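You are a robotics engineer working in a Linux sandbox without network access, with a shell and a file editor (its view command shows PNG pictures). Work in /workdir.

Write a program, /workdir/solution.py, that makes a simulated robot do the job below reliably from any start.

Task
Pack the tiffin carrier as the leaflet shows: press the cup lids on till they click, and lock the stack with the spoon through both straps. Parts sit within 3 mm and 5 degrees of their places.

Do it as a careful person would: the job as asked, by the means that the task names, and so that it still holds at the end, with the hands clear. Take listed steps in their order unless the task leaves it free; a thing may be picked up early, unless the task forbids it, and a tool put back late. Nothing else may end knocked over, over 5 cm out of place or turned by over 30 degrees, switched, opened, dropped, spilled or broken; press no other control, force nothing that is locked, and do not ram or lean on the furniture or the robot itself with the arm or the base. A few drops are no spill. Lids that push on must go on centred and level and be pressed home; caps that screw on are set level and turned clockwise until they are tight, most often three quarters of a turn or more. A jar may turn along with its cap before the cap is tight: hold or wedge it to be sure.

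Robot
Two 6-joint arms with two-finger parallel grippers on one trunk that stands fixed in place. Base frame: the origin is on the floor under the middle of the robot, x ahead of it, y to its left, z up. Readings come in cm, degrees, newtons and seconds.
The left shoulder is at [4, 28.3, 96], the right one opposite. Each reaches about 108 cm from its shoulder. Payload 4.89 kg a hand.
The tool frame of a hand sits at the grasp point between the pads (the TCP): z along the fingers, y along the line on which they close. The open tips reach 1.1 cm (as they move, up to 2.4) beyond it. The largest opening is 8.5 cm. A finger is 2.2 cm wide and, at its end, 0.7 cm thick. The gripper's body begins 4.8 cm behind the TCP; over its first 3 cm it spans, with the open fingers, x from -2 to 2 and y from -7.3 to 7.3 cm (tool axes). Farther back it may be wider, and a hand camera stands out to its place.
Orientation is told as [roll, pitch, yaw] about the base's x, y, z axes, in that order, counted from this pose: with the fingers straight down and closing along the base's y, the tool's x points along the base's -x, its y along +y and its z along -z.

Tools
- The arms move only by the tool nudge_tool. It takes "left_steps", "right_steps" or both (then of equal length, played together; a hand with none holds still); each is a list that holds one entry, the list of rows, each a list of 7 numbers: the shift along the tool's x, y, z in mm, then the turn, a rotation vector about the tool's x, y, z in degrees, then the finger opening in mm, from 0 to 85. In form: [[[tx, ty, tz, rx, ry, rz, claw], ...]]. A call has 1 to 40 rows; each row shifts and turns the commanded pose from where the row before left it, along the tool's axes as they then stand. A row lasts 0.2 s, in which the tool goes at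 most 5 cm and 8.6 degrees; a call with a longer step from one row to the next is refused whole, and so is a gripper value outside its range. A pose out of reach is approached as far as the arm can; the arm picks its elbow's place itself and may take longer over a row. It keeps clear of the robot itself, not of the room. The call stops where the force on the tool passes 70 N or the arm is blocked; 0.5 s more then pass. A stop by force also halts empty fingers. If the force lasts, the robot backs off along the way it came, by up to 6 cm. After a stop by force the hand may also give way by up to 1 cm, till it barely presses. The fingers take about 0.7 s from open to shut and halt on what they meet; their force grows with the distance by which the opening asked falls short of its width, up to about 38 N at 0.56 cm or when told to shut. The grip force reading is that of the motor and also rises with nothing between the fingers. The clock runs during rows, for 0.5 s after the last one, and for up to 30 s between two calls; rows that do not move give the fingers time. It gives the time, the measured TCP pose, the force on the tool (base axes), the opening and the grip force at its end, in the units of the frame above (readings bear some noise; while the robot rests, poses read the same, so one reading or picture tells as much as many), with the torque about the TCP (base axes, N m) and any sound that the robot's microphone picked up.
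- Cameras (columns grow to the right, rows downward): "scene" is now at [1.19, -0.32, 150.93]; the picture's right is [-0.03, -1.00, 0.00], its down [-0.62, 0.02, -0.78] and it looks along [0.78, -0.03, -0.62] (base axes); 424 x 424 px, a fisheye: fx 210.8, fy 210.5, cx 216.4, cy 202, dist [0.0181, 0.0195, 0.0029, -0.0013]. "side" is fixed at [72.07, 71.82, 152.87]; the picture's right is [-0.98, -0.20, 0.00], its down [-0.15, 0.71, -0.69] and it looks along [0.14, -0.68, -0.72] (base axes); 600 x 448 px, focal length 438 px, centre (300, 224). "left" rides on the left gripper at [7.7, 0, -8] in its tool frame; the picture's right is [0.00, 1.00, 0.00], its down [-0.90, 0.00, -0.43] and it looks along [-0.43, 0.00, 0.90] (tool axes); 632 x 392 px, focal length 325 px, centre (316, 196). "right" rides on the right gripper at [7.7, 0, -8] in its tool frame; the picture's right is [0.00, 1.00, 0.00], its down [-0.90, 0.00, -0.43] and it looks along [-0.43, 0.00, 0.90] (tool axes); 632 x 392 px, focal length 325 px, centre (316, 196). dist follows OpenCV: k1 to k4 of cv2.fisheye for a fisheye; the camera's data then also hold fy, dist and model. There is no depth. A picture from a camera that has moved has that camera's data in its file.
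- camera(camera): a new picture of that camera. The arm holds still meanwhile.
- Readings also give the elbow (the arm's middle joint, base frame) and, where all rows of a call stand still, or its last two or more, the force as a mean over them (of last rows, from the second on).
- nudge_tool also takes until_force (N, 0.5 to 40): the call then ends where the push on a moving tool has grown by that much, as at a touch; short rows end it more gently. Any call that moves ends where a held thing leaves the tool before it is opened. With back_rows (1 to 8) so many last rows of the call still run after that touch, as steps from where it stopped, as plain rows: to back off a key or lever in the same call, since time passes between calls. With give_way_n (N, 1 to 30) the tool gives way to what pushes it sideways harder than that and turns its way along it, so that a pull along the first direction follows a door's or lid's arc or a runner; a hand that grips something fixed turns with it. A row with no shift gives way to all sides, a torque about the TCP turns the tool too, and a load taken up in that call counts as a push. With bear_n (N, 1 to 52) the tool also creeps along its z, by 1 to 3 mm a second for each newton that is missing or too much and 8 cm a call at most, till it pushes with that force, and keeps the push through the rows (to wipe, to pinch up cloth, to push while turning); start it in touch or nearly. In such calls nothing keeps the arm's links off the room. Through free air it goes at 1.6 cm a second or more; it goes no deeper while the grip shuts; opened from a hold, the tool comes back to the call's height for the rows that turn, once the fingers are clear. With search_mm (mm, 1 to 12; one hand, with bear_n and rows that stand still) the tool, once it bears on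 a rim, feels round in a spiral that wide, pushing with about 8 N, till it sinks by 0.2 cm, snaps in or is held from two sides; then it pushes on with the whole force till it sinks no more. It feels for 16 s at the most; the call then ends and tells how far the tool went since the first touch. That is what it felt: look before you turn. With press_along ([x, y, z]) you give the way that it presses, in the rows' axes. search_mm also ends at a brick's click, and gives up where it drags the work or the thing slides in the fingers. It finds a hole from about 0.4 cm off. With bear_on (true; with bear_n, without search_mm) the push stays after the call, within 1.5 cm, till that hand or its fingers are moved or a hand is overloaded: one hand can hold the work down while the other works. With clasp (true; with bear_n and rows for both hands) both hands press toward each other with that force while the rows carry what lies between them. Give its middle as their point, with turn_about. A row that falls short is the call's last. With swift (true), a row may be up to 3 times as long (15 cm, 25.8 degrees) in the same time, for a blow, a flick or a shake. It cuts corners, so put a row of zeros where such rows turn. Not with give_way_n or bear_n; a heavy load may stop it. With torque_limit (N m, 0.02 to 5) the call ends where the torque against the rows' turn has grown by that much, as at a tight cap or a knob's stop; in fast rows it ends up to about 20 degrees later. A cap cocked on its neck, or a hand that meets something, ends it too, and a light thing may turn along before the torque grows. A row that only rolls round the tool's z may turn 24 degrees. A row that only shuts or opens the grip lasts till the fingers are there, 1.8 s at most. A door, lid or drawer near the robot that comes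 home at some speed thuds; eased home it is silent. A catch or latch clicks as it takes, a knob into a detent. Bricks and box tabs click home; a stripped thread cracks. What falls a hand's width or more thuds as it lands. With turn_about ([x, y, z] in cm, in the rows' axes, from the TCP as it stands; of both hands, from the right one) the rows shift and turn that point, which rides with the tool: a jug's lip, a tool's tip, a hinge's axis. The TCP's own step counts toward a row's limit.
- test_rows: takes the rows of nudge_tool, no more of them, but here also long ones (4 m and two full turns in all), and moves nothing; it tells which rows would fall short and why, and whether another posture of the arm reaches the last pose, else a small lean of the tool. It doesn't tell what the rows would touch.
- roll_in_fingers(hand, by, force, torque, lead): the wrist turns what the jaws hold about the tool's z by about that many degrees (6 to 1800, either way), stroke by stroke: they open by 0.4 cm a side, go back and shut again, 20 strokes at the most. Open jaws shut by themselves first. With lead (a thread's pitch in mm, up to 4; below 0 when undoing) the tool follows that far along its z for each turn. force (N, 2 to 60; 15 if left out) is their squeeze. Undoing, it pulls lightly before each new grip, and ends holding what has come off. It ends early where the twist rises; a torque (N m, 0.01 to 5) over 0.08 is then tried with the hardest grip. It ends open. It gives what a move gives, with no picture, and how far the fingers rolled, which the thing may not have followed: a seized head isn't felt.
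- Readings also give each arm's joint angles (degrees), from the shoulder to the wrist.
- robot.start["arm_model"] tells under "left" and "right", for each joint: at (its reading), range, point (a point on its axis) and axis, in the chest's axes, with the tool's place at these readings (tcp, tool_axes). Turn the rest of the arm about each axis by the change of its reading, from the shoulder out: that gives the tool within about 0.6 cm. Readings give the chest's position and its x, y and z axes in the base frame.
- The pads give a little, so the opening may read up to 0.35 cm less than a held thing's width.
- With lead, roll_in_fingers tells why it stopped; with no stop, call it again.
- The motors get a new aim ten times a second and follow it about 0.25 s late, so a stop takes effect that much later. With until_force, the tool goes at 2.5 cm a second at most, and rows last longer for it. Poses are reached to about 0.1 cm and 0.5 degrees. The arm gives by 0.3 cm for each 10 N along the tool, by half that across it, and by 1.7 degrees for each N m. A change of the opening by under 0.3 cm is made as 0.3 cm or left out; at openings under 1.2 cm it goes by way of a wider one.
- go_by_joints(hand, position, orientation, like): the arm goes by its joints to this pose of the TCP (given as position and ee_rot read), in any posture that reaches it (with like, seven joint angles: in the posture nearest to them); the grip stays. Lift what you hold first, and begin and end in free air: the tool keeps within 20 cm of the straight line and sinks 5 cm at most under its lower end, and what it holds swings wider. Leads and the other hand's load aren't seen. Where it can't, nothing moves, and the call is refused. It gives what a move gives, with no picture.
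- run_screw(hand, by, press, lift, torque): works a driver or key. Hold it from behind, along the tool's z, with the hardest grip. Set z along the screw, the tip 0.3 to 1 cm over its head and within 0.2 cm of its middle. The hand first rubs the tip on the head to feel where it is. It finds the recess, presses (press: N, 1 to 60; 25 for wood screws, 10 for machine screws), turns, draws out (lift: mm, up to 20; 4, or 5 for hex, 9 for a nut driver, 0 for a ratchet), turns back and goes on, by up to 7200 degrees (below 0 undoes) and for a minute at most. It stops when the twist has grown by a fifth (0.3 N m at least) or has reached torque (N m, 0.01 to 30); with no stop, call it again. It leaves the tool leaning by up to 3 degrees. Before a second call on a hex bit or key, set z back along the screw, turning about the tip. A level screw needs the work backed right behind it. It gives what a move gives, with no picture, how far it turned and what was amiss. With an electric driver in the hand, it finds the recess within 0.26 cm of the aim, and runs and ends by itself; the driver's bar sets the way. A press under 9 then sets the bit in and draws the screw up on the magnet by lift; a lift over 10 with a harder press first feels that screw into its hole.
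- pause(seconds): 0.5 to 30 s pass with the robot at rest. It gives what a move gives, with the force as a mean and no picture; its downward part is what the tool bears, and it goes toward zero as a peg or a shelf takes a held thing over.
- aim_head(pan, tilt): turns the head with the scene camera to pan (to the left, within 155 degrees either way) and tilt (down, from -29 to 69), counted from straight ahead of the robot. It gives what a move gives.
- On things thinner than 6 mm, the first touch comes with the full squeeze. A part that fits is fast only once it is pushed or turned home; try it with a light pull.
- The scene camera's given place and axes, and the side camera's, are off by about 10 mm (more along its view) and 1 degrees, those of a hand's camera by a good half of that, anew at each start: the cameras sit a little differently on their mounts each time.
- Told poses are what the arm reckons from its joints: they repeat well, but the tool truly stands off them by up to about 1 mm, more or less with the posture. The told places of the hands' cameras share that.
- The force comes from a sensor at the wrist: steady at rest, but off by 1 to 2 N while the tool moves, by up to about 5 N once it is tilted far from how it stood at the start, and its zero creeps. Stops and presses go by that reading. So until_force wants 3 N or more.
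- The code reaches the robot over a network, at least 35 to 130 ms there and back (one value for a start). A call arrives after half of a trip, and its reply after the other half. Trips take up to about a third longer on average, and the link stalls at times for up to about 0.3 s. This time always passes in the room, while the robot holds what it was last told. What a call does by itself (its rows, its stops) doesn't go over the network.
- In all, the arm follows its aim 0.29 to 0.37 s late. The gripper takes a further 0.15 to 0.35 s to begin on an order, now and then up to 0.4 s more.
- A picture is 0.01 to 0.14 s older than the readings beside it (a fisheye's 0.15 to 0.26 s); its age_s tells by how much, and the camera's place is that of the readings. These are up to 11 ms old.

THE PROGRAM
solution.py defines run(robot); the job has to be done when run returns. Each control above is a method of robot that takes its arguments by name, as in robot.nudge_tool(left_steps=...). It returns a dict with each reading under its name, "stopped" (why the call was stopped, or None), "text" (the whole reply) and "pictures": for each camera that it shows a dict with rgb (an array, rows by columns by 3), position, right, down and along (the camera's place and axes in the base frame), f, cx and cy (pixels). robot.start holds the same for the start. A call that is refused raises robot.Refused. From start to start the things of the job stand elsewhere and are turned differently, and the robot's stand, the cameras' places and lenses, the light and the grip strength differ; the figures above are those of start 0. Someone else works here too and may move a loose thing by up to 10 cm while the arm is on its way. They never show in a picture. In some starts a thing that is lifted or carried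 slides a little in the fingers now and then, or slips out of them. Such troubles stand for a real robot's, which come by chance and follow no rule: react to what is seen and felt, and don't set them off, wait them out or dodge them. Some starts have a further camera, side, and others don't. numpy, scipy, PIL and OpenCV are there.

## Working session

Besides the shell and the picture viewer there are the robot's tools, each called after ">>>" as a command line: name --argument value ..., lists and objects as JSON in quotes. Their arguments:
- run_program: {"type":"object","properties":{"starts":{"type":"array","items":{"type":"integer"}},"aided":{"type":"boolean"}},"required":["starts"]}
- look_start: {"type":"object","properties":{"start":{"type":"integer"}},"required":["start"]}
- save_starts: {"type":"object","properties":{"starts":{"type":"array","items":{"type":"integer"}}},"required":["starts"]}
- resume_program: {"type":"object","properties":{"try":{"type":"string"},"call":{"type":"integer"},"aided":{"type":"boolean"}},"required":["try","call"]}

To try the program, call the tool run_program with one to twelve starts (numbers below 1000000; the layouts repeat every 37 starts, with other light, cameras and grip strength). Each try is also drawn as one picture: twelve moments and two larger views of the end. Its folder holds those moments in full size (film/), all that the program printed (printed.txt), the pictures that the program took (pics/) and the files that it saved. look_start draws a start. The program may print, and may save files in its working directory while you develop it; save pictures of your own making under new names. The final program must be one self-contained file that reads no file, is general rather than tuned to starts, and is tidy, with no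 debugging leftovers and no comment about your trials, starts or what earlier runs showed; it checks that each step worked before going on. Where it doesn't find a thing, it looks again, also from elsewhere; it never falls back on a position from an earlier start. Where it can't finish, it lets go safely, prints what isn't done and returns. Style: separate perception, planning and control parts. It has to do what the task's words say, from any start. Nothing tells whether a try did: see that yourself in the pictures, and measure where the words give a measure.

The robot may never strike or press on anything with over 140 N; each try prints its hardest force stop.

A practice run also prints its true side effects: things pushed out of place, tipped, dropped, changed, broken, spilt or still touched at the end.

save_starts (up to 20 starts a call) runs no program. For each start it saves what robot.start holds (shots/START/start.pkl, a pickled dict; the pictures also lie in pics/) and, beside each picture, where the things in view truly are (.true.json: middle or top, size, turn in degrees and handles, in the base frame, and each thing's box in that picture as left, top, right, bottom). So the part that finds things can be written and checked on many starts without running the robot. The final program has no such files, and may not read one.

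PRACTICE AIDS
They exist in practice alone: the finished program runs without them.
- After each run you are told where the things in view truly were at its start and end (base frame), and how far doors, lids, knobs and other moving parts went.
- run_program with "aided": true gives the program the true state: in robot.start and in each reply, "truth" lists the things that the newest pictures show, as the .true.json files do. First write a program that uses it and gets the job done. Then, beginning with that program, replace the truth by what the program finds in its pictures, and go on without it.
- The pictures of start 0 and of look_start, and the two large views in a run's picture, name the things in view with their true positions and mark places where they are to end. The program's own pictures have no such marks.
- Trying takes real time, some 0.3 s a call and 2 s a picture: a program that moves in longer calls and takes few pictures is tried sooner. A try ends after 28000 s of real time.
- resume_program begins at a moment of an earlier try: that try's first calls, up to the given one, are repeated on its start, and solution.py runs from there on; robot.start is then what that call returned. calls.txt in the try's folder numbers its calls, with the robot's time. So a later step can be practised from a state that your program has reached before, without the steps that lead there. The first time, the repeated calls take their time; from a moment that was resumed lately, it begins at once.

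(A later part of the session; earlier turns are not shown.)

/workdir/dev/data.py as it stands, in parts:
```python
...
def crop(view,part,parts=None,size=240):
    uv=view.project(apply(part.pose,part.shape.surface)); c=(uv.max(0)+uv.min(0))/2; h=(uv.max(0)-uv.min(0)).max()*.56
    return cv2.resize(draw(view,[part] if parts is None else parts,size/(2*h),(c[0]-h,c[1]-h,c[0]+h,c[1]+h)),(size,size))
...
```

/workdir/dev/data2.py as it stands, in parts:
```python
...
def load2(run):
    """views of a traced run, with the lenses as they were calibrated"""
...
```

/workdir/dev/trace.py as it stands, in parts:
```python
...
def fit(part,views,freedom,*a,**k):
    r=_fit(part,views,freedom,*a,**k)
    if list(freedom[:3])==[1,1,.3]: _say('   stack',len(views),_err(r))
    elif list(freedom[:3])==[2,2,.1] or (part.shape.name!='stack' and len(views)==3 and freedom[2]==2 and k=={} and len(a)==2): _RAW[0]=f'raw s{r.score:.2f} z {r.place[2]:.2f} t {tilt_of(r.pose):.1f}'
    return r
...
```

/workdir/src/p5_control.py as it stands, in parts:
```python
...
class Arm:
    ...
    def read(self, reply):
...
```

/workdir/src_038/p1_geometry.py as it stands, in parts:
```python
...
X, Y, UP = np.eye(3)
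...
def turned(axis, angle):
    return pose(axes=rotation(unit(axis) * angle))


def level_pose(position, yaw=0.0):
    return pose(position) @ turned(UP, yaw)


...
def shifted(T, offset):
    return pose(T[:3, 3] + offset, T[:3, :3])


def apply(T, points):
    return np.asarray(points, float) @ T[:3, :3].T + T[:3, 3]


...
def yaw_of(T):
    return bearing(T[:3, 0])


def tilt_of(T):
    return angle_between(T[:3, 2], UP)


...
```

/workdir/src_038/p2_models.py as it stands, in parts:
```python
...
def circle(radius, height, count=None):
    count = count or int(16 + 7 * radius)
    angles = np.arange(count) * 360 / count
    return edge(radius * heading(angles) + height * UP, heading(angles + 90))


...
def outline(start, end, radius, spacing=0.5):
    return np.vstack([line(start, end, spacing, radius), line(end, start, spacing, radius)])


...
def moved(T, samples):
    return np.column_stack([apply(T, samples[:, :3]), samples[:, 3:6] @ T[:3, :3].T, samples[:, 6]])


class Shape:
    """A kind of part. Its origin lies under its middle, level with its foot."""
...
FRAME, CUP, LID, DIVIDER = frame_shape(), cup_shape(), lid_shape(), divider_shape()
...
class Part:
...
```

```bash
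cd /workdir; cat src/p3_perception.py
```

```text
# ======================================================================================
# Perception
# ======================================================================================

def told_pose(picture):
    axes = np.array([picture[key] for key in ("right", "down", "along")]).T
    return pose(picture["position"], Rotation.from_matrix(axes).as_matrix())


class Lens:
    """Where a hand's camera sits on the hand."""

    def __init__(self):
        self.told_mount, self.count = MOUNT, 0  # as the robot tells it, averaged over the pictures
        self.correction = np.eye(4)  # from MOUNT to where it truly is

    def note(self, picture, tool):
        self.count += 1
        self.told_mount = between(self.told_mount, inverse(tool) @ told_pose(picture), 1 / self.count)


class View:
    """A picture of a hand's camera, with its edges."""

    def __init__(self, picture, lens, width):
        self.told, self.lens, self.width = told_pose(picture), lens, width
        self.held = None  # the part between the fingers, which hides what is behind it
        self.rgb = np.float32(picture["rgb"])
        self.focal = picture["f"]
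        self.centre = np.array([picture["cx"], picture["cy"]]) - 0.5
        self.gradient = gradient_tensor(self.rgb)
        self.mask_fingers()

    @property
    def tool(self):
        return self.told @ inverse(self.lens.told_mount)

    @property
    def camera(self):
        return self.tool @ MOUNT @ self.lens.correction

    def pixels(self, local):
        return self.centre + self.focal * local[..., :2] / np.maximum(local[..., 2:], 0.5)

    def project(self, points):
        return self.pixels(apply(inverse(self.camera), points))

    def mask_fingers(self):
        free = np.ones(self.rgb.shape[:2], np.uint8)
        for (low, high), sign in itertools.product(finger_boxes(self.width), (-1, 1)):
            corners = np.maximum(grid(*zip(low, high)).reshape(-1, 3), [-9, self.width / 2, -9]) * [1, sign, 1]
            hull = cv2.convexHull(np.int32(self.project(apply(self.tool, corners))))
            cv2.fillConvexPoly(free, hull, 0)
        self.free = cv2.erode(free, np.ones((7, 7), np.uint8), borderValue=0)

    def shows(self, points, blockers=()):
        """Which of the points are in the picture, with nothing in front of them."""
        local = apply(inverse(self.camera), points)
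        seen = (local[:, 2] > 2) & (sample(self.free, self.pixels(local)[None], cv2.INTER_NEAREST)[0] > 0)
        eye = place_of(self.camera)
        sight = unit(points.mean(0) - eye)
        spread = norm(points - points.mean(0)).max()
        for part in blockers:
            if norm(np.cross(part.middle - eye, sight)) < part.shape.size + spread:
                seen &= ~part.hides(eye, points)
        return seen


def sample(image, pixels, interpolation=cv2.INTER_LINEAR):
    return cv2.remap(image, np.float32(pixels), None, interpolation)


def gradient_tensor(rgb):
    """Squared colour gradient (xx, xy, yy), scaled so that 1 is a faint but real edge."""
    smooth = cv2.GaussianBlur(np.sqrt(rgb + 10), (0, 0), 0.8)
    gx, gy = (cv2.Scharr(smooth, cv2.CV_32F, *order) / 32 for order in ((1, 0), (0, 1)))
    tensor = np.stack([(gx * gx).sum(2), (gx * gy).sum(2), (gy * gy).sum(2)], -1)
    grain = np.median(tensor[::3, ::3, 0] + tensor[::3, ::3, 2])
    return tensor / np.float32(6 * grain + (0.008 * smooth.mean()) ** 2)


def edge_points(samples, eye):
    """Where the samples of an edge are when they are seen from the eye."""
    points, directions, radii = samples[:, :3], samples[:, 3:6], samples[:, 6:]
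    towards = eye - points
    towards = towards - directions * (towards * directions).sum(1, keepdims=True)
    sine = np.minimum(radii / (norm(towards)[:, None] + 1e-9), 0.99)
    towards = unit(towards)
    return points + radii * (sine * towards + np.sqrt(1 - sine ** 2) * np.cross(directions, towards))


@dataclass
class Matches:
    """Edge samples, each with the edge in the picture that lies nearest to it."""
    points: np.ndarray
    slopes: np.ndarray  # pixels across the edge for each cm that the point moves
    offsets: np.ndarray  # pixels to the picture's edge
    weights: np.ndarray
    quality: np.ndarray

    def jacobian(self, T):
        """How the offsets shrink with a shift along and a turn about the axes of T."""
        slopes = self.slopes @ T[:3, :3]
        return np.hstack([slopes, np.radians(np.cross(apply(inverse(T), self.points), slopes))])


def match_edges(view, samples, slack):
    """Search across each sample, about as far as slack (cm), for an edge that runs its way."""
    camera = view.camera
    points = edge_points(samples, place_of(camera))
    local = apply(inverse(camera), points)
    scale = view.focal / np.maximum(local[:, 2], 2)
    normals = unit(np.cross(local, samples[:, 3:6] @ camera[:3, :3])[:, :2])
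    spread = np.maximum(slack * scale, 1.0)[:, None]
    reach = int(min(2.5 * spread.max(), 45)) + 2
    across = np.arange(-reach, reach + 1.0)
    tensor = sample(view.gradient, view.pixels(local)[:, None] + across[:, None] * normals[:, None])
    nx, ny = normals[:, :1], normals[:, 1:]
    energy = nx * nx * tensor[..., 0] + 2 * nx * ny * tensor[..., 1] + ny * ny * tensor[..., 2]
    strength = np.sqrt(np.maximum(energy, 0))
    before, here, after = strength[:, :-2], strength[:, 1:-1], strength[:, 2:]
    parallel = np.clip(4 * (energy / (tensor[..., 0] + tensor[..., 2] + 1e-6))[:, 1:-1] - 2.8, 0, 1)
    evidence = (here >= before) * (here > after) * parallel * here ** 2 / (here ** 2 + 1)
    offsets = across[1:-1] + np.clip((after - before) / (4 * here - 2 * before - 2 * after + 1e-6), -1, 1)
    weights = evidence * np.exp(-0.5 * (offsets / spread) ** 2)
    offsets = (weights * offsets).sum(1) / (weights.sum(1) + 1e-9)
    quality = weights.max(1)
    depthwise = -(normals * local[:, :2]).sum(1) / np.maximum(local[:, 2], 2)
    slopes = scale[:, None] * np.column_stack([normals, depthwise]) @ camera[:3, :3].T
    return Matches(points, slopes, offsets, quality / (4 * spread[:, 0] ** 2), quality)


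def visible_samples(part, view, others=()):
    """Which samples of a part's edges the view shows."""
    samples = moved(part.pose, part.shape.edges)
    eye = place_of(view.camera)
    points = edge_points(samples, eye)
    end_on = norm(np.cross(unit(points - eye), samples[:, 3:6])) < 0.25
    return view.shows(points, [part, *others, *filter(None, [view.held])]) & ~end_on


def leeway(shape, across=2.0, height=2.0, tilt=20.0, yaw=20.0):
    """How far a fit may stray from its first guess, along and about the part's own axes."""
    roll = 0.01 if shape is THREADED_SPOON else tilt
    return np.array([across, across, height, roll, tilt, yaw if shape.period else 0.01])


def fit(part, views, freedom, others=(), slack=0.4, pivot=np.eye(4)):
    """The part at the pose near its present one that best suits the edges in the views.

    The freedom counts along and about the axes of pivot, a pose in the part's own frame.
    """
    part = replace(part)
    guess, stiffness = part.pose @ pivot, np.diag(np.asarray(freedom, float) ** -2)
    schedule = np.geomspace(slack, 0.06, 4 + int(2 * np.log2(slack / 0.06)))
    for round_, spread in enumerate(schedule):
        if round_ in (0, len(schedule) // 2):
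            seen = [(view, visible_samples(part, view, others)) for view in views]
            seen = [(view, chosen) for view, chosen in seen if chosen.sum() >= 8]
        samples, here = moved(part.pose, part.shape.edges), part.pose @ pivot
        matches = [match_edges(view, samples[chosen], spread) for view, chosen in seen]
        normal, pull = stiffness.copy(), stiffness @ step_of(inverse(here) @ guess)
        for match in matches:
            J = match.jacobian(here)
            weighted = J.T * match.weights * max(1.0, spread / 0.1) ** 2
            normal += weighted @ J
            pull += weighted @ match.offsets
        part.pose = nudged(here, np.linalg.solve(normal, pull)) @ inverse(pivot)
    count = sum(len(match.quality) for match in matches)
    part.score = sum(match.quality.sum() for match in matches) / (count + 10)
    return part


def distance_between(a, b):
    """The farthest that a point of one pose of a part is from the same point of another."""
    return norm(a.surface - b.surface).max()


def settled(part, heights):
    """The part laid level at one of these heights, if it lies nearly so; else None."""
    levels = [replace(part, pose=shifted(aligned(part.pose, UP), (z - part.place[2]) * UP)) for z in heights]
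    return next((level for level in levels if distance_between(level, part) < 0.45), None)


def seen_in_hand(held, view):
    """The held part as the view shows it. It may have slid down or swung between the pads."""
    pads = pose((fingertip(view.width) - 0.5) * UP)

    def tried(freedom, slide=0.0, swing=0.0):
        in_tool = pads @ pose(slide * UP) @ turned(Y, swing) @ inverse(pads) @ held.pose
        return fit(replace(held, pose=view.tool @ in_tool), [view], freedom,
                   slack=0.3, pivot=inverse(in_tool) @ pads)

    if held.shape is DUMPLING:  # too round to be measured from one side
        return replace(held, pose=view.tool @ held.pose)
    steady, loose = tried([0.3, 0.1, 0.001, 0.01, 0.01, 3.0]), [0.4, 0.1, 0.4, 2.0, 5.0, 3.0]
    slid = tried(loose)
    if slid.score < 0.45:
        others = [tried(loose, slide, swing) for slide in (0, 0.6, 1.2) for swing in range(-30, 31, 6)]
        slid = max([slid, *others], key=lambda part: part.score + 0.1 * (part is slid))
    return slid if distance_between(slid, steady) > 0.3 and slid.score > steady.score + 0.08 else steady


def pad_matches(view, slack):
    return match_edges(view, moved(view.tool, pad_edges(view.width)[0]), slack)


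def calibrate_by_pads(views):
    """Find the camera's place on the hand from the pads, which stand still in all its views."""
    brightness = np.mean([np.log(view.rgb.sum(2) + 10) for view in views], axis=0)
    samples, brighter = (array[::3] for array in pad_edges(views[0].width))
    sides = [apply(inverse(MOUNT), samples[:, :3] + sign * brighter) for sign in (1, -1)]
    shifts = grid(*[steps(-2.0, 2.0, 0.08)] * 2, steps(-4.0, 4.0, 0.1)).reshape(-1, 3)
    contrast = []
    for some in np.array_split(shifts, 16):
        light, dark = (sample(brightness, views[0].pixels(side - some[:, None])) for side in sides)
        contrast.append((np.clip(light - dark, -0.4, 0.4) * (np.minimum(light, dark) > 0)).mean(1))
    views[0].lens.correction = pose(shifts[np.concatenate(contrast).argmax()])
    calibrate(views, [], slack=0.12)


def calibrate_by_board(views, board):
    """Swing the lens round the pads till the views agree best on the edges in the board's plane."""
    def agreement(correction):
        lens.correction = correction
        seen = np.array([sample(image, view.project(cells)) for image, view in zip(edges, views)])
        return (seen.sum(0) ** 2 - (seen ** 2).sum(0)).mean()

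    lens, cells = views[0].lens, apply(board.pose, grid(*[steps(-19, 19, 0.35)] * 2, [BOARD_THICKNESS])[:, :, 0])
    strengths = [view.free * np.minimum(view.gradient[..., 0] + view.gradient[..., 2], 6) for view in views]
    edges = [cv2.GaussianBlur(image, (0, 0), 1.5) - cv2.GaussianBlur(image, (0, 0), 6) for image in strengths]
    pads = pose(apply(inverse(MOUNT @ lens.correction), np.zeros(3)))
    swings = grid(*[steps(-2.4, 2.4, 0.3)] * 2, [0]).reshape(-1, 3)
    lens.correction = max([lens.correction @ pads @ pose(axes=rotation(swing)) @ inverse(pads) for swing in swings],
                          key=agreement)


def calibrate(views, parts, slack=0.5):
    """Adjust the lens of the views till they agree on the pads and on the parts."""
    lens = views[0].lens
    stiffness = np.diag(np.repeat([1.0, 0.7 if parts else 0.01], 3) ** -2)
    for spread in np.geomspace(slack, 0.06, 9):
        parts = [fit(part, views, leeway(part.shape), slack=spread) for part in parts]
        normal, pull = stiffness.copy(), stiffness @ step_of(lens.correction)
        for view in views:
            match = pad_matches(view, min(spread, 0.1))
            J = match.jacobian(view.camera)
            weighted = J.T * match.quality / (2 * len(views))
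            normal += weighted @ J
            pull += weighted @ match.offsets
        for part in parts:
            joint, joint_pull = np.diag([*np.zeros(6), *leeway(part.shape) ** -2]), np.zeros(12)
            for view in views:
                chosen = visible_samples(part, view)
                if chosen.sum() >= 8:
                    match = match_edges(view, moved(part.pose, part.shape.edges[chosen]), spread)
                    J = np.hstack([match.jacobian(view.camera), match.jacobian(part.pose)])
                    joint += J.T * match.weights @ J
                    joint_pull += J.T * match.weights @ match.offsets
            coupling = joint[:6, 6:] @ np.linalg.inv(joint[6:, 6:])
            normal += joint[:6, :6] - coupling @ joint[6:, :6]
            pull += joint_pull[:6] - coupling @ joint_pull[6:]
        lens.correction = nudged(lens.correction, -np.linalg.solve(normal, pull))
        for view in views:
            view.mask_fingers()


class EdgeVolume:
    """The edges of several views, traced back into a block of space over the table."""

    CELL = 0.3

    def __init__(self, views, centre, half_size, height):
        self.count = int(half_size / self.CELL)
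        self.origin = centre @ pose([-self.count * self.CELL, -self.count * self.CELL, 0])
        side, levels = 2 * self.count + 1, int(height / self.CELL) + 2
        total = np.zeros((levels, side, side, 7), np.float32)
        for view in views:
            forms = self.edge_forms(view, 0.25 * view.focal / norm(place_of(view.camera) - place_of(centre)))
            to_camera = inverse(view.camera) @ self.origin
            pinhole = np.array([[view.focal, 0, view.centre[0]], [0, view.focal, view.centre[1]], [0, 0, 1]])
            for level in range(levels):
                cells = np.column_stack([to_camera[:3, 1] * self.CELL, to_camera[:3, 0] * self.CELL,
                                         apply(to_camera, level * self.CELL * UP)])
                total[level] += cv2.warpPerspective(forms, pinhole @ cells, (side, side),
                                                    flags=cv2.INTER_NEAREST | cv2.WARP_INVERSE_MAP)
        forms = total[..., :6] / np.maximum(total[..., 6:], min(3, len(views)))
        self.forms = np.ascontiguousarray(np.moveaxis(forms, -1, 1))

    def edge_forms(self, view, blur):
        """For each pixel, a quadratic form that is high for a direction along the edge seen there."""
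        xx, xy, yy = np.moveaxis(view.gradient, -1, 0)
        energy, angle = np.hypot(xx - yy, 2 * xy), np.arctan2(2 * xy, xx - yy) / 2
        size = 100 * np.sqrt(np.minimum(energy, 9e4))
        thin = cv2.Canny(np.int16(size * np.cos(angle)), np.int16(size * np.sin(angle)), 40, 40, L2gradient=True)
        v, u = np.nonzero(thin * view.free)
        rays = np.column_stack([(np.column_stack([u, v]) - view.centre) / view.focal, np.ones(len(u))])
        across = unit(np.cross(rays, heading(np.degrees(angle[v, u]) + 90)))
        along = unit(np.cross(across, rays))
        axes = view.camera[:3, :3].T @ self.origin[:3, :3]
        strength = 2.5 * blur * energy[v, u] / (energy[v, u] + 1)
        forms = np.zeros((*thin.shape, 7), np.float32)
        forms[v, u, :6] = strength[:, None] * (self.products(along @ axes) - self.products(across @ axes))
        forms = cv2.GaussianBlur(forms, (0, 0), blur)
        forms[..., 6] = view.free
        return forms

    @staticmethod
    def products(v):
        return v[:, [0, 1, 2, 0, 0, 1]] * v[:, [0, 1, 2, 1, 2, 2]] * [1, 1, 1, 2 ** 0.5, 2 ** 0.5, 2 ** 0.5]

    def sweep(self, shape, stance):
        """How well the shape's top edges match at each cell, if it stands like this over the cell."""
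        samples, eye = moved(stance, shape.edges), 1000 * UP
        points = edge_points(samples, eye)
        cells = np.round(points / self.CELL).astype(int)
        usable = ~Part(shape, stance).hides(eye, points) & (abs(samples[:, 5]) < 0.8)
        chosen = np.nonzero(usable & (cells[:, 2] >= 0) & (cells[:, 2] < len(self.forms)))[0]
        chosen = chosen[::len(chosen) // 40 + 1]
        side = 2 * self.count + 1
        score = np.zeros((side, side), np.float32)
        for (i, j, level), factors in zip(cells[chosen], self.products(samples[chosen, 3:6])):
            target = score[max(0, -i):side - max(0, i), max(0, -j):side - max(0, j)]
            for form, factor in zip(self.forms[level], np.float32(factors / len(chosen))):
                if abs(factor) > 0.003:
                    target += factor * form[max(0, i):side + min(0, i), max(0, j):side + min(0, j)]
        return score

    def guesses(self, shape, stances, count, known):
        """The most likely poses of the shape, each at a different spot and none on a known part."""
        scores = np.array([self.sweep(shape, stance) for stance in stances])
        best, found = scores.max(0), []
        for part in known:
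            plan = apply(inverse(self.origin) @ part.pose, part.shape.surface)[:, 1::-1] / self.CELL
            cv2.fillConvexPoly(best, cv2.convexHull(np.int32(plan)), -1.0)
        for _ in range(count):
            i, j = np.unravel_index(best.argmax(), best.shape)
            cv2.circle(best, (int(j), int(i)), int(1.2 / self.CELL), -1.0, -1)
            stance = stances[scores[:, i, j].argmax()]
            found.append(self.origin @ shifted(stance, self.CELL * np.array([i, j, 0])))
        return found


def stances_of(shape):
    """The ways in which the shape may lie level, and those in which it may hang over an edge."""
    yaws = np.arange(0, shape.period, 50 / shape.radius) if shape.period else [0]
    level = [level_pose(height * UP, yaw) for height in shape.rests for yaw in yaws]
    leaning = []
    for lean, way, yaw in itertools.product(shape.leans, range(0, 360, 45), yaws):
        T = turned(heading(way), lean) @ turned(UP, yaw)
        leaning.append(shifted(T, -apply(T, shape.surface)[:, 2].min() * UP))
    return level, leaning


def overlap(a, b):
    """The share of the smaller part's plan that the other part covers."""
    plans = [set(map(tuple, np.round(part.surface[:, :2]))) for part in (a, b)]
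    return len(plans[0] & plans[1]) / min(map(len, plans))


def patch_colour(part, views):
    """The colour of the part's top, or None if no view shows it."""
    points = apply(part.pose, part.shape.patch[:, :3])
    colours = np.vstack([sample(view.rgb, view.project(points)[None])[0][view.shows(points, [part])]
                         for view in views])
    return np.median(colours, axis=0) + 4 if len(colours) else None


def looks_right(part, views):
    """Food must be coloured and steel must be grey."""
    if part.shape.patch is None:
        return True
    colour = patch_colour(part, views)
    if colour is None:
        return False
    saturation = np.log(colour.max() / colour.min())
    return saturation > 0.5 if part.shape.food else saturation < 0.5


def refined(shape, guess, views, known):
    """The part that a rough guess leads to."""
    def support(T):
        return sum(match_edges(view, moved(T, shape.edges), 0.3).quality.sum() for view in views)

    part = Part(shape, guess)
    if shape.doubts:
        part = fit(part, views, leeway(shape, tilt=0.01), known, slack=0.5)
        part.pose = max((part.pose @ doubt for doubt in shape.doubts), key=support)
    return fit(part, views, leeway(shape), known, slack=0.5)


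def find_parts(wanted, views, centre, half_size, known=(), tolerance=0.5, height=9):
    """Look for the wanted shapes within half_size of centre, a pose on the table top.

    The plain cases are taken first; what is missing then is sought in the space that is left.
    """
    volume = EdgeVolume(views, centre, half_size, height)
    found, missing = [], list(wanted)
    for thorough in (False, True):
        candidates = []
        for shape in dict.fromkeys(missing):
            count = missing.count(shape) + (7 if thorough else 3)
            least = shape.least_score if thorough else max(shape.least_score, 0.55)
            for stances in filter(None, stances_of(shape)[:1 + thorough]):
                for guess in volume.guesses(shape, stances, count, [*known, *found]):
                    part = refined(shape, guess, views, [*known, *found])
                    hovering = min(abs(part.surface[:, 2].min() - place_of(centre)[2] - np.array([0, *shape.rests])))
                    upright = tilt_of(part.pose) < max(shape.leans, default=0) + 20
                    if part.score > least and hovering < tolerance and upright and looks_right(part, views):
                        candidates.append(part)
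        for part in sorted(candidates, key=lambda part: (part.shape is DUMPLING, -part.score)):
            if part.shape in missing and all(overlap(part, other) < 0.3 for other in [*known, *found]):
                found.append(part)
                missing.remove(part.shape)
    for cup in (part for part in found if part.shape is CUP):
        red, green, _ = patch_colour(cup, views)
        cup.redness = np.log(red / green)
    return found


def colours_at(picture, points):
    """What any camera's picture shows at these points, and whether they are in the picture."""
    local = apply(inverse(told_pose(picture)), points)
    if "dist" in picture:
        radius = norm(local[..., :2]) + 1e-9
        angle = np.arctan2(radius, local[..., 2])
        scale = angle * np.polyval([*picture["dist"][::-1], 1], angle ** 2) / radius
    else:
        scale = 1 / np.maximum(local[..., 2], 1e-3)
    focal = np.array([picture["f"], picture.get("fy", picture["f"])])
    pixels = focal * scale[..., None] * local[..., :2] + [picture["cx"] - 0.5, picture["cy"] - 0.5]
    inside = (pixels >= 0) & (pixels < np.array(picture["rgb"].shape[1::-1]) - 1)
    return sample(np.float32(picture["rgb"]), pixels), inside.all(-1) & (local[..., 2] > 0)


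def warmth_at(pictures, points):
    """From -1 for blue to 1 for the colour of wood."""
    total, count = 0.0, 0.0
    for picture in pictures:
        rgb, seen = colours_at(picture, points)
        total += seen * np.clip(2 * np.log((rgb[..., 0] + 8) / (rgb[..., 2] + 8)), -1, 1)
        count += seen
    return np.float32(total / np.maximum(count, 1))


def best_match(pictures, poses, span, pattern):
    """The score and the pose, within span of one of the poses, at which a warmth pattern fits best."""
    spans = [np.arange(-span - size // 2, span + size // 2 + 1) for size in pattern.shape]
    cells, results = grid(*spans, [0])[:, :, 0], []
    for T in poses:
        scores = cv2.matchTemplate(warmth_at(pictures, apply(T, cells)), np.float32(pattern), cv2.TM_CCORR)
        i, j = np.unravel_index(scores.argmax(), scores.shape)
        results.append((scores.max() / abs(pattern).sum(), T @ pose([i - span, j - span, 0])))
    return max(results, key=lambda result: result[0])


def find_boards(pictures):
    """The two wooden boards, right one first, as parts with a score."""
    x, y = np.moveaxis(abs(grid(np.arange(-19, 20), np.arange(-54, 55))), -1, 0)
    pair = np.where(np.maximum(x, abs(y - BOARD_SPACING / 2)) <= BOARD_SIZE / 2, 1.0, -1.0)
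    single = np.where(np.maximum(x, y) <= BOARD_SIZE / 2, 0.6, -1.0)[:, 35:-35]
    ahead = pose([80, 0, TABLE_HEIGHT + BOARD_THICKNESS])
    _, middle = best_match(pictures, [turned(UP, yaw) @ ahead for yaw in range(-90, 91, 3)], 45, pair)
    boards = []
    for shape, offset in zip(BOARDS, (-BOARD_SPACING / 2, BOARD_SPACING / 2)):
        poses = [middle @ level_pose(offset * Y, yaw) for yaw in range(-12, 13)]
        score, top = best_match(pictures, poses, 7, single)
        boards.append(Part(shape, shifted(top, -BOARD_THICKNESS * UP), score))
    return boards
```

```bash
cd /workdir; cat dev/slips.py; ls runs 2>/dev/null | tail -5; ls; OMP_NUM_THREADS=1 python dev/slips.py 2>&1 | tail -40
```

```text
import sys,pickle,glob,re,numpy as np
for run in sorted(g for a in sys.argv[1:] for g in glob.glob(f'/workdir/runs/{a}*')):
    try: log,S=pickle.load(open(run+'/log2.pkl','rb'))
    except Exception: continue
    L=open(run+'/out.txt').read().split('\n'); n=0
    for l in L:
        m=re.match(r'\[(\d+)\]',l)
        if m: n=int(m[1])
        if 'slipped out' in l:
            i=n
            while i<len(log) and not(log[i][0]=='nudge_tool' and any(log[i][2][s+'_gripper_width']<.1 and s+'_steps' in log[i][1] for s in('left','right'))): i+=1
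            if i>=len(log): print(run,l); continue
            kw,r=log[i][1:]; s='right' if 'right_steps' in kw else 'left'
            j=i
            while not(log[j][0]=='nudge_tool' and len(log[j][1].get(s+'_steps',[[]])[0])==1): j-=1
            g=log[j][2]; d=np.subtract(r[s+'_position'],g[s+'_position'])
            print(run[14:],l[13:-27],'call',i,'+%d'%(i-j),'dt %.1f'%(r['time_s']-g['time_s']),'moved',d.round(1),(r['stopped'] or '')[8:20],'of',len(kw[s+'_steps'][0]),r.get('heard',''))
038_start18
038_start2
038_start22
038_start36
038_start4
build.sh
dev
pics
runs
shots
solution.py
src
src_022
src_029
src_038
start0
tools_summ.py
```

```bash
cd /workdir; cat dev/data2.py dev/trace.py dev/resume.sh dev/t_survey.py dev/mosaic.py
```

```text
exec(open('/workdir/dev/data.py').read())
def load2(run):
    """views of a traced run, with the lenses as they were calibrated"""
    log,S=pickle.load(open(run+'/log2.pkl','rb')); lens={k:Lens() for k in ARM_BASE}
    for k in lens: lens[k].correction=S[-1][2][k][0] if S else np.eye(4)
    for n,kw,r in log:
        if 'right_position' in r: last=r
        if n=='camera' and kw['camera'] in lens:
            k=kw['camera']; lens[k].note(r['pictures'][k],pose(last[k+'_position'],Rotation.from_euler('xyz',last[k+'_ee_rot'],degrees=True).as_matrix()@FINGERS_DOWN))
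    files=sorted(f for f in glob.glob(run+'/pics/*.png') if not f.split('/')[-1].startswith('000'))
    files.sort(key=lambda f:int(f.split('/')[-1].split('_')[0])); idx=[i for i,(n,kw,r) in enumerate(log) if n=='camera']; F=dict(zip(idx,files[-len(idx):]))
    def view(i):
        n,kw,r=log[i]; k=kw['camera']; last=next(q for _,_,q in log[i::-1] if 'right_position' in q)
        p=dict(r['pictures'][k]); p['rgb']=cv2.imread(F[i])[:,:,::-1]; assert k in F[i]
        v=View(p,lens[k],last[k+'_gripper_width']); v.index=i; v.side=k; v.file=F[i]; v.truth=[true_part(t) for t in r.get('truth') or [] if t['name'] in SH]; return v
    return log,S,idx,view
SHAPES={v.name:v for v in list(globals().values()) if isinstance(v,Shape)}
ST={s.name:s for s in STEPS}
def scene_at(S,call):
    d=[s[1] for s in S if s[0]<=call][-1]; P=lambda t:Part(SHAPES[t[0]],np.array(t[1]),t[2],t[3])
    sc=Scene([Part(b,np.array(T)) for b,T in zip(BOARDS,d['boards'])]); sc.loose=[P(t) for t in d['loose']]; sc.frame_missing=False
    sc.done=[ST[n] for n in d['done']]; sc.packed={ST[n]:P(t) for n,t in d['packed'].items()}
    if d['stack']:
        sc.stack=Part(FRAME,np.array(d['stack']))
        for s in sc.done[1:]:
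            if s.shape.radius>6: sc.stack.shape=joined('stack',sc.stack.shape,s.shape,s.seat,period=180,rests=[0],doubts=FRAME.doubts,least_score=FRAME.least_score)
    return sc


# ---- dev only
import time as _t, traceback as _tb, contextlib as _cl, pickle as _pk
np.set_printoptions(precision=2,suppress=True,linewidth=220)
_NAMES={'frame':'tiffin frame','stack':'tiffin frame','spoon':'locking spoon','threaded spoon':'locking spoon','lid':'relish cup lid','cover':'tiffin cover','divider':'tiffin divider','dumpling':'fried dumpling','deep tin':'deep tiffin tin','flatbread tin':'flatbread tin','cup':'relish cup','closed cup':'relish cup','handle':'tiffin handle'}
_SHAPES={v.name:v for v in list(globals().values()) if isinstance(v,Shape)}
_RESUME=None
class _Rec:
    def __init__(s,robot):
        s._r=robot; s.start=robot.start; s.Refused=robot.Refused; s.log=[('start',{},robot.start)]; s.truth=robot.start.get('truth') or []; s.t0=_t.time(); s.time=0
    def __getattr__(s,n):
        f=getattr(s._r,n)
        def g(**kw):
            r=f(**kw); s.time=r.get('time_s',s.time)
            if r.get('truth') and n=='camera': s.truth=r['truth']
            q=dict(r); q['pictures']={k:{**p,'rgb':None} for k,p in r.get('pictures',{}).items()}
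            s.log.append((n,kw,q))
            if r.get('stopped') and 'by as much as was asked' not in r['stopped'] or r.get('heard'): _say('   REPLY',(r.get('stopped') or '')[:130],r.get('heard',''))
            return r
        return g
def _say(*a): print(f'[{len(_R.log)-1}]',*a,flush=True)
def _true(part,truth=None):
    c=[t for t in (truth or _R.truth) if t['name']==_NAMES.get(part.shape.name)]
    if not c: return None
    t=min(c,key=lambda t:norm(np.array(t['centre'])-part.middle)); c=np.array(t['centre'],float); c[2]-=t['size'][2]/2
    if 'spoon' in part.shape.name: c[2]+=.5
    if part.shape is DIVIDER: c=c-1.35*heading(t['yaw']+90)
    return c,t['yaw'],t['tilt']
def _err(part):
    t=_true(part); s=f'{part.shape.name} s{part.score:.2f} tilt {tilt_of(part.pose):.1f}'
    if t is None or norm(part.place-t[0])>4: return s+f' at {part.place}'
    per=part.shape.period or (180 if part.shape.name=='stack' else 0)
    return s+f'/{t[2]} err {part.place-t[0]}'+(f' yaw {wrapped(yaw_of(part.pose)-t[1],per):.1f}' if per else '')
def _wrap(cls,name,before=None,after=None):
    f=getattr(cls,name,None)
    if f is None: return
    def g(s,*a,**k):
        m=before(s,*a,**k) if before else None
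        r=f(s,*a,**k)
        if after: after(s,r,m,*a,**k)
        return r
    setattr(cls,name,g)
def _state(j):
    sc=j.scene; P=lambda p:(p.shape.name,p.pose.tolist(),float(p.score),float(p.redness))
    _S.append((len(_R.log)-1,dict(boards=[b.pose.tolist() for b in sc.boards],loose=[P(p) for p in sc.loose],stack=sc.stack and sc.stack.pose.tolist(),packed={s.name:P(p) for s,p in sc.packed.items()},done=[s.name for s in sc.done],
        arms={k:(a.lens.correction.tolist(),a.lens.told_mount.tolist(),a.bias.tolist(),float(a.claw)) for k,a in j.arms.items()},ready=j.ready,busy=j.busy.side),{k:(a.lens.correction,0) for k,a in j.arms.items()}))
    _pk.dump((_R.log,_S),open('log2.pkl','wb'))
def _restore(j,r,m,robot):
    global _J; _J=j
    d=_RESUME
    if not d: return
    ST={s.name:s for s in STEPS}; P=lambda t:Part(_SHAPES[t[0]],np.array(t[1]),t[2],t[3])
    j.scene=sc=Scene([Part(b,np.array(T)) for b,T in zip(BOARDS,d['boards'])]); sc.loose=[P(t) for t in d['loose']]; j.origin=sc.table
    sc.done=[ST[n] for n in d['done']]; sc.packed={ST[n]:P(t) for n,t in d['packed'].items()}
    if d['stack']:
        sc.stack=Part(FRAME,np.array(d['stack']))
        for s in sc.done[1:]:
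            if s.shape.radius>6: sc.stack.shape=joined('stack',sc.stack.shape,s.shape,s.seat,period=180,rests=[0],doubts=FRAME.doubts,least_score=FRAME.least_score)
    for k,(c,z,b,claw) in d['arms'].items():
        a=j.arms[k]; a.lens.correction,a.bias,a.claw=np.array(c),np.array(b),claw; a.read(robot.start); a.lens.told_mount,a.lens.count=(np.array(z) if z else MOUNT),100
    j.ready,j.busy=d['ready'],j.arms[d['busy']]
_S=[]
def _insp(j,r,m,*a):
    sc=j.scene; t0=_true(sc.stack)
    for st,p in sc.packed.items():
        e=inverse(sc.stack.pose@st.seat)@p.pose; t=_true(p); tr=''
        if t and t0:
            F=level_pose(t0[0],yaw_of(sc.stack.pose)+wrapped(t0[1]-yaw_of(sc.stack.pose),180)); tr=f'true {apply(inverse(F@st.seat),t[0])} {t[2]}'
        _say(f'  SEAT {st.name} s{p.score:.2f} off {place_of(e)} tilt {tilt_of(e):.1f} yaw {wrapped(yaw_of(e),p.shape.period or .001):.1f} misfit {misfit(p,sc.seat_of(st)):.2f}',tr)
_wrap(Job,'__init__',after=_restore)
_wrap(Job,'survey',after=lambda j,r,m:_RESUME or _say('survey missing',[s.name for s in j.scene.missing()],[round(float(b.score),2) for b in j.scene.boards],'\n   ',{k:step_of(a.lens.correction) for k,a in j.arms.items()},'\n   ',' '.join(f'{p.shape.name}:{p.score:.2f}/{tilt_of(p.pose):.0f}' for p in j.scene.loose)))
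_wrap(Job,'grasp',before=lambda j,p,plan:_say(f'PICK {p.shape.name} {p.place} {plan.side} slant {180-tilt_of(plan.grasp):.0f} merit {plan.merit:.2f} t={_t.time()-_R.t0:.0f} sim={_R.time:.0f}'))
_wrap(Job,'follow',after=lambda j,r,m,p,v,*a:_say('   follow',len(v),r,_err(p),_RAW[0]) if len(v)==2 or not r else None)
_fit=fit
def fit(part,views,freedom,*a,**k):
    r=_fit(part,views,freedom,*a,**k)
    if list(freedom[:3])==[1,1,.3]: _say('   stack',len(views),_err(r))
    elif list(freedom[:3])==[2,2,.1] or (part.shape.name!='stack' and len(views)==3 and freedom[2]==2 and k=={} and len(a)==2): _RAW[0]=f'raw s{r.score:.2f} z {r.place[2]:.2f} t {tilt_of(r.pose):.1f}'
    return r
_RAW=['']
_wrap(Job,'find_stack',after=lambda j,r,m:_say('FOUND STACK',_err(j.scene.stack)))
_wrap(Arm,'feel',after=lambda a,r,m,c,f,s:s==.07 and _say('   thread hit',r,f'short {a.short_of(_J.scene.seat_of(LOCK)):.2f}',(a.place-place_of(c[0])),'tip',apply(inverse(_J.scene.seat_of(LOCK))@a.pose@a.held.pose,TIP*X)[1:],'F',a.force))
_complete,_survey=Job.complete,Job.survey
Job.complete=lambda j,t:None if t[-1] in j.scene.done else _complete(j,t)
Job.survey=lambda j:None if j.scene else _survey(j)
_wrap(Arm,'look',before=lambda a:a.held and a.held.pose.copy(),after=lambda a,v,m:a.held and _say('   held',_err(v.held),'moved',step_of(a.held.pose@inverse(m))))
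_wrap(Arm,'lower',after=lambda a,r,m,goal,*k:_say(f'   lowered {r:.2f} miss {a.place-place_of(goal)} F {a.force} w {a.width}'))
_wrap(Job,'inspect',after=_insp)
_wrap(Job,'take_stock',after=lambda j,r,m:(_state(j),_say('  stock')))
_wrap(Job,'look_over',before=lambda j,spot,t:_say('look over',spot,[s.name for s in j.scene.missing()]),after=lambda j,r,m,*a:_say('   now missing',[s.name for s in j.scene.missing()],_err(j.scene.loose[-1]) if j.scene.loose else ''))
_run=run
def run(robot):
    global _R
    _R=_Rec(robot)
    with open('out.txt','w') as f, _cl.redirect_stdout(f):
        try: _run(_R)
        except Exception: print(_tb.format_exc())
        _say(f'END t={_t.time()-_R.t0:.0f} cpu={_t.process_time():.0f} sim={_R.time:.0f}')
    _pk.dump((_R.log,_S),open('log2.pkl','wb'))
    print(''.join(l for l in open('out.txt') if l.startswith(('Setback','Stopped','The carrier','Traceback')))[-600:])
#!/bin/bash
# resume.sh RUN CALL [extra dev files]: build with the state that RUN had at CALL
cd /workdir; r=$1; c=$2; shift 2; ./build.sh trace "$@"
python3 - $r $c >> solution.py <<'P'
import sys,pickle
log,S=pickle.load(open(f'/workdir/runs/{sys.argv[1]}/log2.pkl','rb'))
print('_RESUME='+repr([s[1] for s in S if s[0]==int(sys.argv[2])][-1]))
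P
# offline survey on recorded views
exec(open('/workdir/dev/data2.py').read())
run=sys.argv[1]; log,S,idx,view=load2('/workdir/runs/'+run)
pics=[]
import json
for n in ('scene','left','right'):
    try:
        p=dict(log[0][2]['pictures'][n])
        if p.get('rgb') is None: raise KeyError
        pics.append(p)
    except KeyError: pass
boards=find_boards(pics); V=[view(i) for i in idx[:16]]
P=list({tuple(p.centre):p for v in V for p in v.truth}.values()); known=[]
for board,shapes,hs in zip(boards,(SMALL_PARTS,TINS),(32,36)):
    side=V[0].side if shapes is SMALL_PARTS else V[8].side; W=V[:8] if shapes is SMALL_PARTS else V[8:]
    if any(v.side!=side for v in W): W=[v for v in W if v.side==side]
    old=d6(W[0].lens.correction); t=time.process_time(); a=b=0
    if not(shapes is TINS and side==V[0].side):
        calibrate_by_pads(W); calibrate_by_board(W,board); a=d6(W[0].lens.correction)[3:5]
        plain=[s for s in shapes if s in (CUP,HANDLE,*TINS)]
        calibrate(W,find_parts(plain,W,board.pose,hs,tolerance=1.5))
    F=find_parts(shapes,W,board.pose,hs,known); calibrate(W,[p for p in F if p.shape is not DUMPLING],.2); known+=F
    err=[min((norm((p.middle-q.centre)[:2 if p.shape is DIVIDER else 3]) for q in P if q.shape is p.shape),default=9) for p in F]
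    print(run,side[0],'boot',a,'final',d6(W[0].lens.correction)[3:],'old',old[3:],f'{len(F)}/{len(shapes)}',' '.join(f'{p.shape.name}:{p.score:.2f}/{e:.1f}' for p,e in zip(F,err) if e>(.45 if p.shape is not DIVIDER else 1.8) or p.score<.5 and p.shape is not DUMPLING))
# mosaic.py RUN:i:x,y,z[:halfsize] ... : crops of hand views round a point
exec(open('/workdir/dev/data2.py').read())
ims=[]; cache={}
for a in sys.argv[1:]:
    run,ii,p,*h=a.split(':'); p=np.array(list(map(float,p.split(',')))); h=float(h[0]) if h else 7
    if run not in cache: cache[run]=load2('/workdir/runs/'+run)
    log,S,idx,view=cache[run]
    lo,hi=(list(map(int,ii.split('-')))*2)[:2]
    for i in [i for i in idx if lo<=i<=hi]:
        v=view(i); c=v.project(p); r=h*v.focal/norm(p-place_of(v.camera))
        im=cv2.resize(draw(v,[],240/(2*r),(c[0]-r,c[1]-r,c[0]+r,c[1]+r)),(240,240)); cv2.putText(im,f'{run} {i}',(3,15),0,.45,(0,255,255),1); ims.append(im)
while len(ims)%5: ims.append(0*ims[0])
cv2.imwrite('/workdir/pics/m1.png',np.vstack([np.hstack(ims[i:i+5]) for i in range(0,len(ims),5)]))
```

```bash
cd /workdir; OMP_NUM_THREADS=1 python dev/slips.py 02 03 2>&1 | tail -40; cat dev/data.py; OMP_NUM_THREADS=1 python dev/mosaic.py 038_start4:224-232:65.8,-26.7,78:6 038_start14:407-415:75.5,-31.3,76.7:6
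```

```text
/workdir/runs/021_start2 Setback: the cup slipped out of the fingers.
/workdir/runs/021_start6 Setback: the dumpling slipped out of the fingers.
022_start10 frame  call 106 +2 dt 3.6 moved [0.1 0.  3.5] in row 10 (l of 10 
022_start4 frame  call 64 +3 dt 6.0 moved [-2.9 -7.5  3.7] in row 8 (ri of 11 
022_start4 cup  call 240 +3 dt 4.3 moved [-0.1  0.   3.5]  of 3 
022_start4 cup  call 240 +3 dt 4.3 moved [-0.1  0.   3.5]  of 3 
022_start4 lid  call 306 +3 dt 5.8 moved [ 0.  -0.1 21. ] in row 8 (ri of 8 thud
029_start11 cup  call 150 +3 dt 4.2 moved [0.1 0.1 3.5]  of 3 
029_start11 divider  call 454 +2 dt 3.4 moved [-0.   0.   4.3] in row 10 (r of 16 
029_start36 lid  call 352 +4 dt 7.2 moved [-4.  13.2 18.4] in row 5 (ri of 17 thud
029_start8 handle  call 521 +2 dt 3.2 moved [-0.   0.   3.3] in row 8 (ri of 10 
/workdir/runs/033_start0 Setback: the spoon slipped out of the fingers.
/workdir/runs/038_start11 Setback: the cup slipped out of the fingers.
038_start14 lid  call 398 +4 dt 7.7 moved [-1.8  4.7 20.9] in row 3 (ri of 11 thud
038_start16 cup  call 138 +3 dt 4.4 moved [ 0.  -0.   3.6]  of 6 
038_start36 spoon  call 619 +2 dt 2.9 moved [0.  0.  3.4] in row 8 (ri of 9 
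038_start4 cup  call 214 +3 dt 5.5 moved [-0.2  0.  16.6] in row 5 (ri of 8 
038_start4 cup  call 214 +3 dt 5.5 moved [-0.2  0.  16.6] in row 5 (ri of 8 
import sys,pickle,time,glob,re; sys.path.insert(0,'/workdir')
import numpy as np
for f in ('p1_geometry','p2_models','p3_perception','p4_planning'): exec(compile(open(f'/workdir/src/{f}.py').read(),f,'exec'))
np.set_printoptions(precision=2,suppress=True,linewidth=200)
SH={'tiffin frame':FRAME,'locking spoon':SPOON,'relish cup lid':LID,'tiffin cover':COVER,'tiffin divider':DIVIDER,'fried dumpling':DUMPLING,'deep tiffin tin':DEEP_TIN,'flatbread tin':BREAD_TIN,'relish cup':CUP,'tiffin handle':HANDLE}
def true_part(t):
    s=SH[t['name']]; c=np.array(t['centre'],float); c[2]-=t['size'][2]/2
    if s is SPOON: c[2]+=.5
    if s is DIVIDER: c=c-1.35*heading(t['yaw']+90)
    p=Part(s,level_pose(c,t['yaw'])); p.tilt=t['tilt']; p.centre=np.array(t['centre']); return p
def load(run):
    log=pickle.load(open(run+'/log.pkl','rb')); lens={'left':Lens(),'right':Lens()}; V={'left':[],'right':[]}; T={}; last=log[0][2]
    for i,(n,kw,r) in enumerate(log):
        if 'right_position' in r: last=r
        for t in r.get('truth') or []: T[(t['name'],tuple(t['centre']))]=t
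        if n=='camera' and kw['camera'] in V:
            k=kw['camera']; v=View(r['pictures'][k],lens[k],last[k+'_gripper_width']); v.index=i; v.truth=r.get('truth'); V[k].append(v)
    return log,V,[true_part(t) for t in T.values()]
def draw(view,parts,scale=1,box=None,others=True,gain=None):
    im=view.rgb[:,:,::-1]; 
    x0,y0,x1,y1=box or (0,0,632,392)
    im=cv2.warpAffine(im,np.float32([[scale,0,(-x0+.5)*scale-.5],[0,scale,(-y0+.5)*scale-.5]]),(int((x1-x0)*scale),int((y1-y0)*scale)),flags=cv2.INTER_CUBIC)
    im=np.uint8(np.clip(im/(gain or np.percentile(im,99.5)),0,1)**.8*255).copy()
    for p in parts:
        ch=visible_samples(p,view,[q for q in parts if q is not p] if others else [])
        P=edge_points(moved(p.pose,p.shape.edges[ch]),place_of(view.camera))
        for u,v in (view.project(P)-[x0,y0]+.5)*scale-.5: cv2.circle(im,(int(round(u)),int(round(v))),1 if scale>2 else 0,(0,255,0),-1)
    return im
def crop(view,part,parts=None,size=240):
    uv=view.project(apply(part.pose,part.shape.surface)); c=(uv.max(0)+uv.min(0))/2; h=(uv.max(0)-uv.min(0)).max()*.56
    return cv2.resize(draw(view,[part] if parts is None else parts,size/(2*h),(c[0]-h,c[1]-h,c[0]+h,c[1]+h)),(size,size))
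def d6(T): return np.r_[place_of(T),rotation_vector(T[:3,:3])]
def true_lens(W,P):
    """lens from the true heights of flat parts, without the pads"""
    calibrate_by_pads(W); lens=W[0].lens
    flat=[p for p in P if p.tilt<1 and p.shape in (CUP,LID,DEEP_TIN,BREAD_TIN,COVER,FRAME)]
    flat=[p for p in flat if fit(p,W,leeway(p.shape)).score>.3]
    for it,spread in enumerate([.3,.2,.15,.1,.06,.06,.06]):
        N=np.eye(6)*.1; g=np.zeros(6)
        for p in flat:
            for v in W:
                ch=visible_samples(p,v)
                if ch.sum()<8: continue
                m=match_edges(v,moved(p.pose,p.shape.edges[ch]),spread); J=m.jacobian(v.camera); N+=J.T*m.weights@J*10; g+=J.T*m.weights@m.offsets*10
        lens.correction=nudged(lens.correction,-np.linalg.solve(N,g))
    for v in W: v.mask_fingers()
RUNS=sorted(glob.glob('/workdir/runs/017*'))+sorted(glob.glob('/workdir/runs/018*'))
```

View /workdir/pics/m1.png

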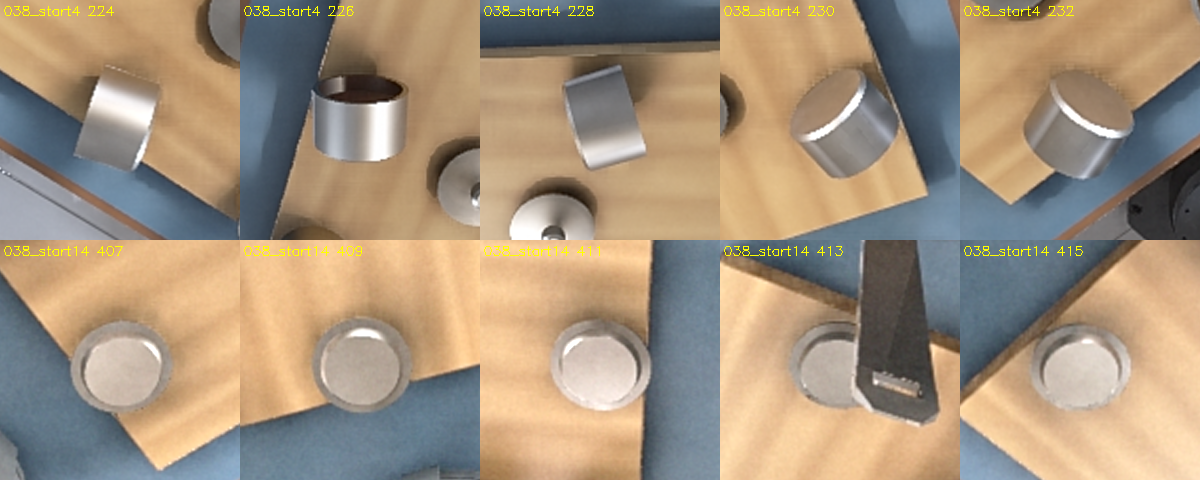

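```bash
cd /workdir; cat > dev/t_fall0.py <<'E'
exec(open('/workdir/dev/data2.py').read())
def fallen(shape,name,tilt,extra=(),**o):
    T=turned(Y,tilt); pts=apply(T,shape.surface); T=shifted(T,-np.array([(pts[:,0].max()+pts[:,0].min())/2,0,pts[:,2].min()]))
    return Shape(name,[moved(T,e) for e in extra],[replace(s,frame=T@s.frame) for s in shape.solids],**o)
LC=fallen(CUP,'lc',90,[circle(2.35, 3), circle(2.04, 3), circle(2.35, .25),circle(2.1, 0),circle(2.04,1.9), outline(.25 * UP, 3 * UP, 2.35)],period=360)
UL=fallen(LID,'ul',180,[LID.edges,circle(1.95,0)])
rows=[]
for run,ii,p,sh in (('038_start4',range(224,233,2),[65.8,-26.7,75.6],LC),('038_start14',range(407,416,2),[75.5,-31.3,75.6],UL)):
    log,S,idx,view=load2('/workdir/runs/'+run); V=[view(i) for i in ii]
    R=[fit(Part(sh,level_pose(p,y)),V,[2,2,2,.01,20,20 if sh.period else .01],slack=.5) for y in (range(0,360,20) if sh.period else [0])]
    R.sort(key=lambda r:-r.score); print([(round(r.score,2),round(yaw_of(r.pose))) for r in R[:8]],R[0].place,tilt_of(R[0].pose))
    rows.append(np.hstack([crop(v,R[0],[],300) for v in V])); rows.append(np.hstack([crop(v,R[0],None,300) for v in V]))
cv2.imwrite('/workdir/pics/m1.png',np.vstack(rows))
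E
OMP_NUM_THREADS=1 python dev/t_fall0.py
```

```text
[(np.float64(0.59), 107), (np.float64(0.58), 107), (np.float64(0.58), 107), (np.float64(0.58), 107), (np.float64(0.45), -74), (np.float64(0.45), -74), (np.float64(0.45), -74), (np.float64(0.44), -73)] [ 65.74 -26.52  75.52] 0.9887222858055884
[(np.float64(0.49), 0)] [ 75.46 -31.23  75.97] 0.04369664926931181
```

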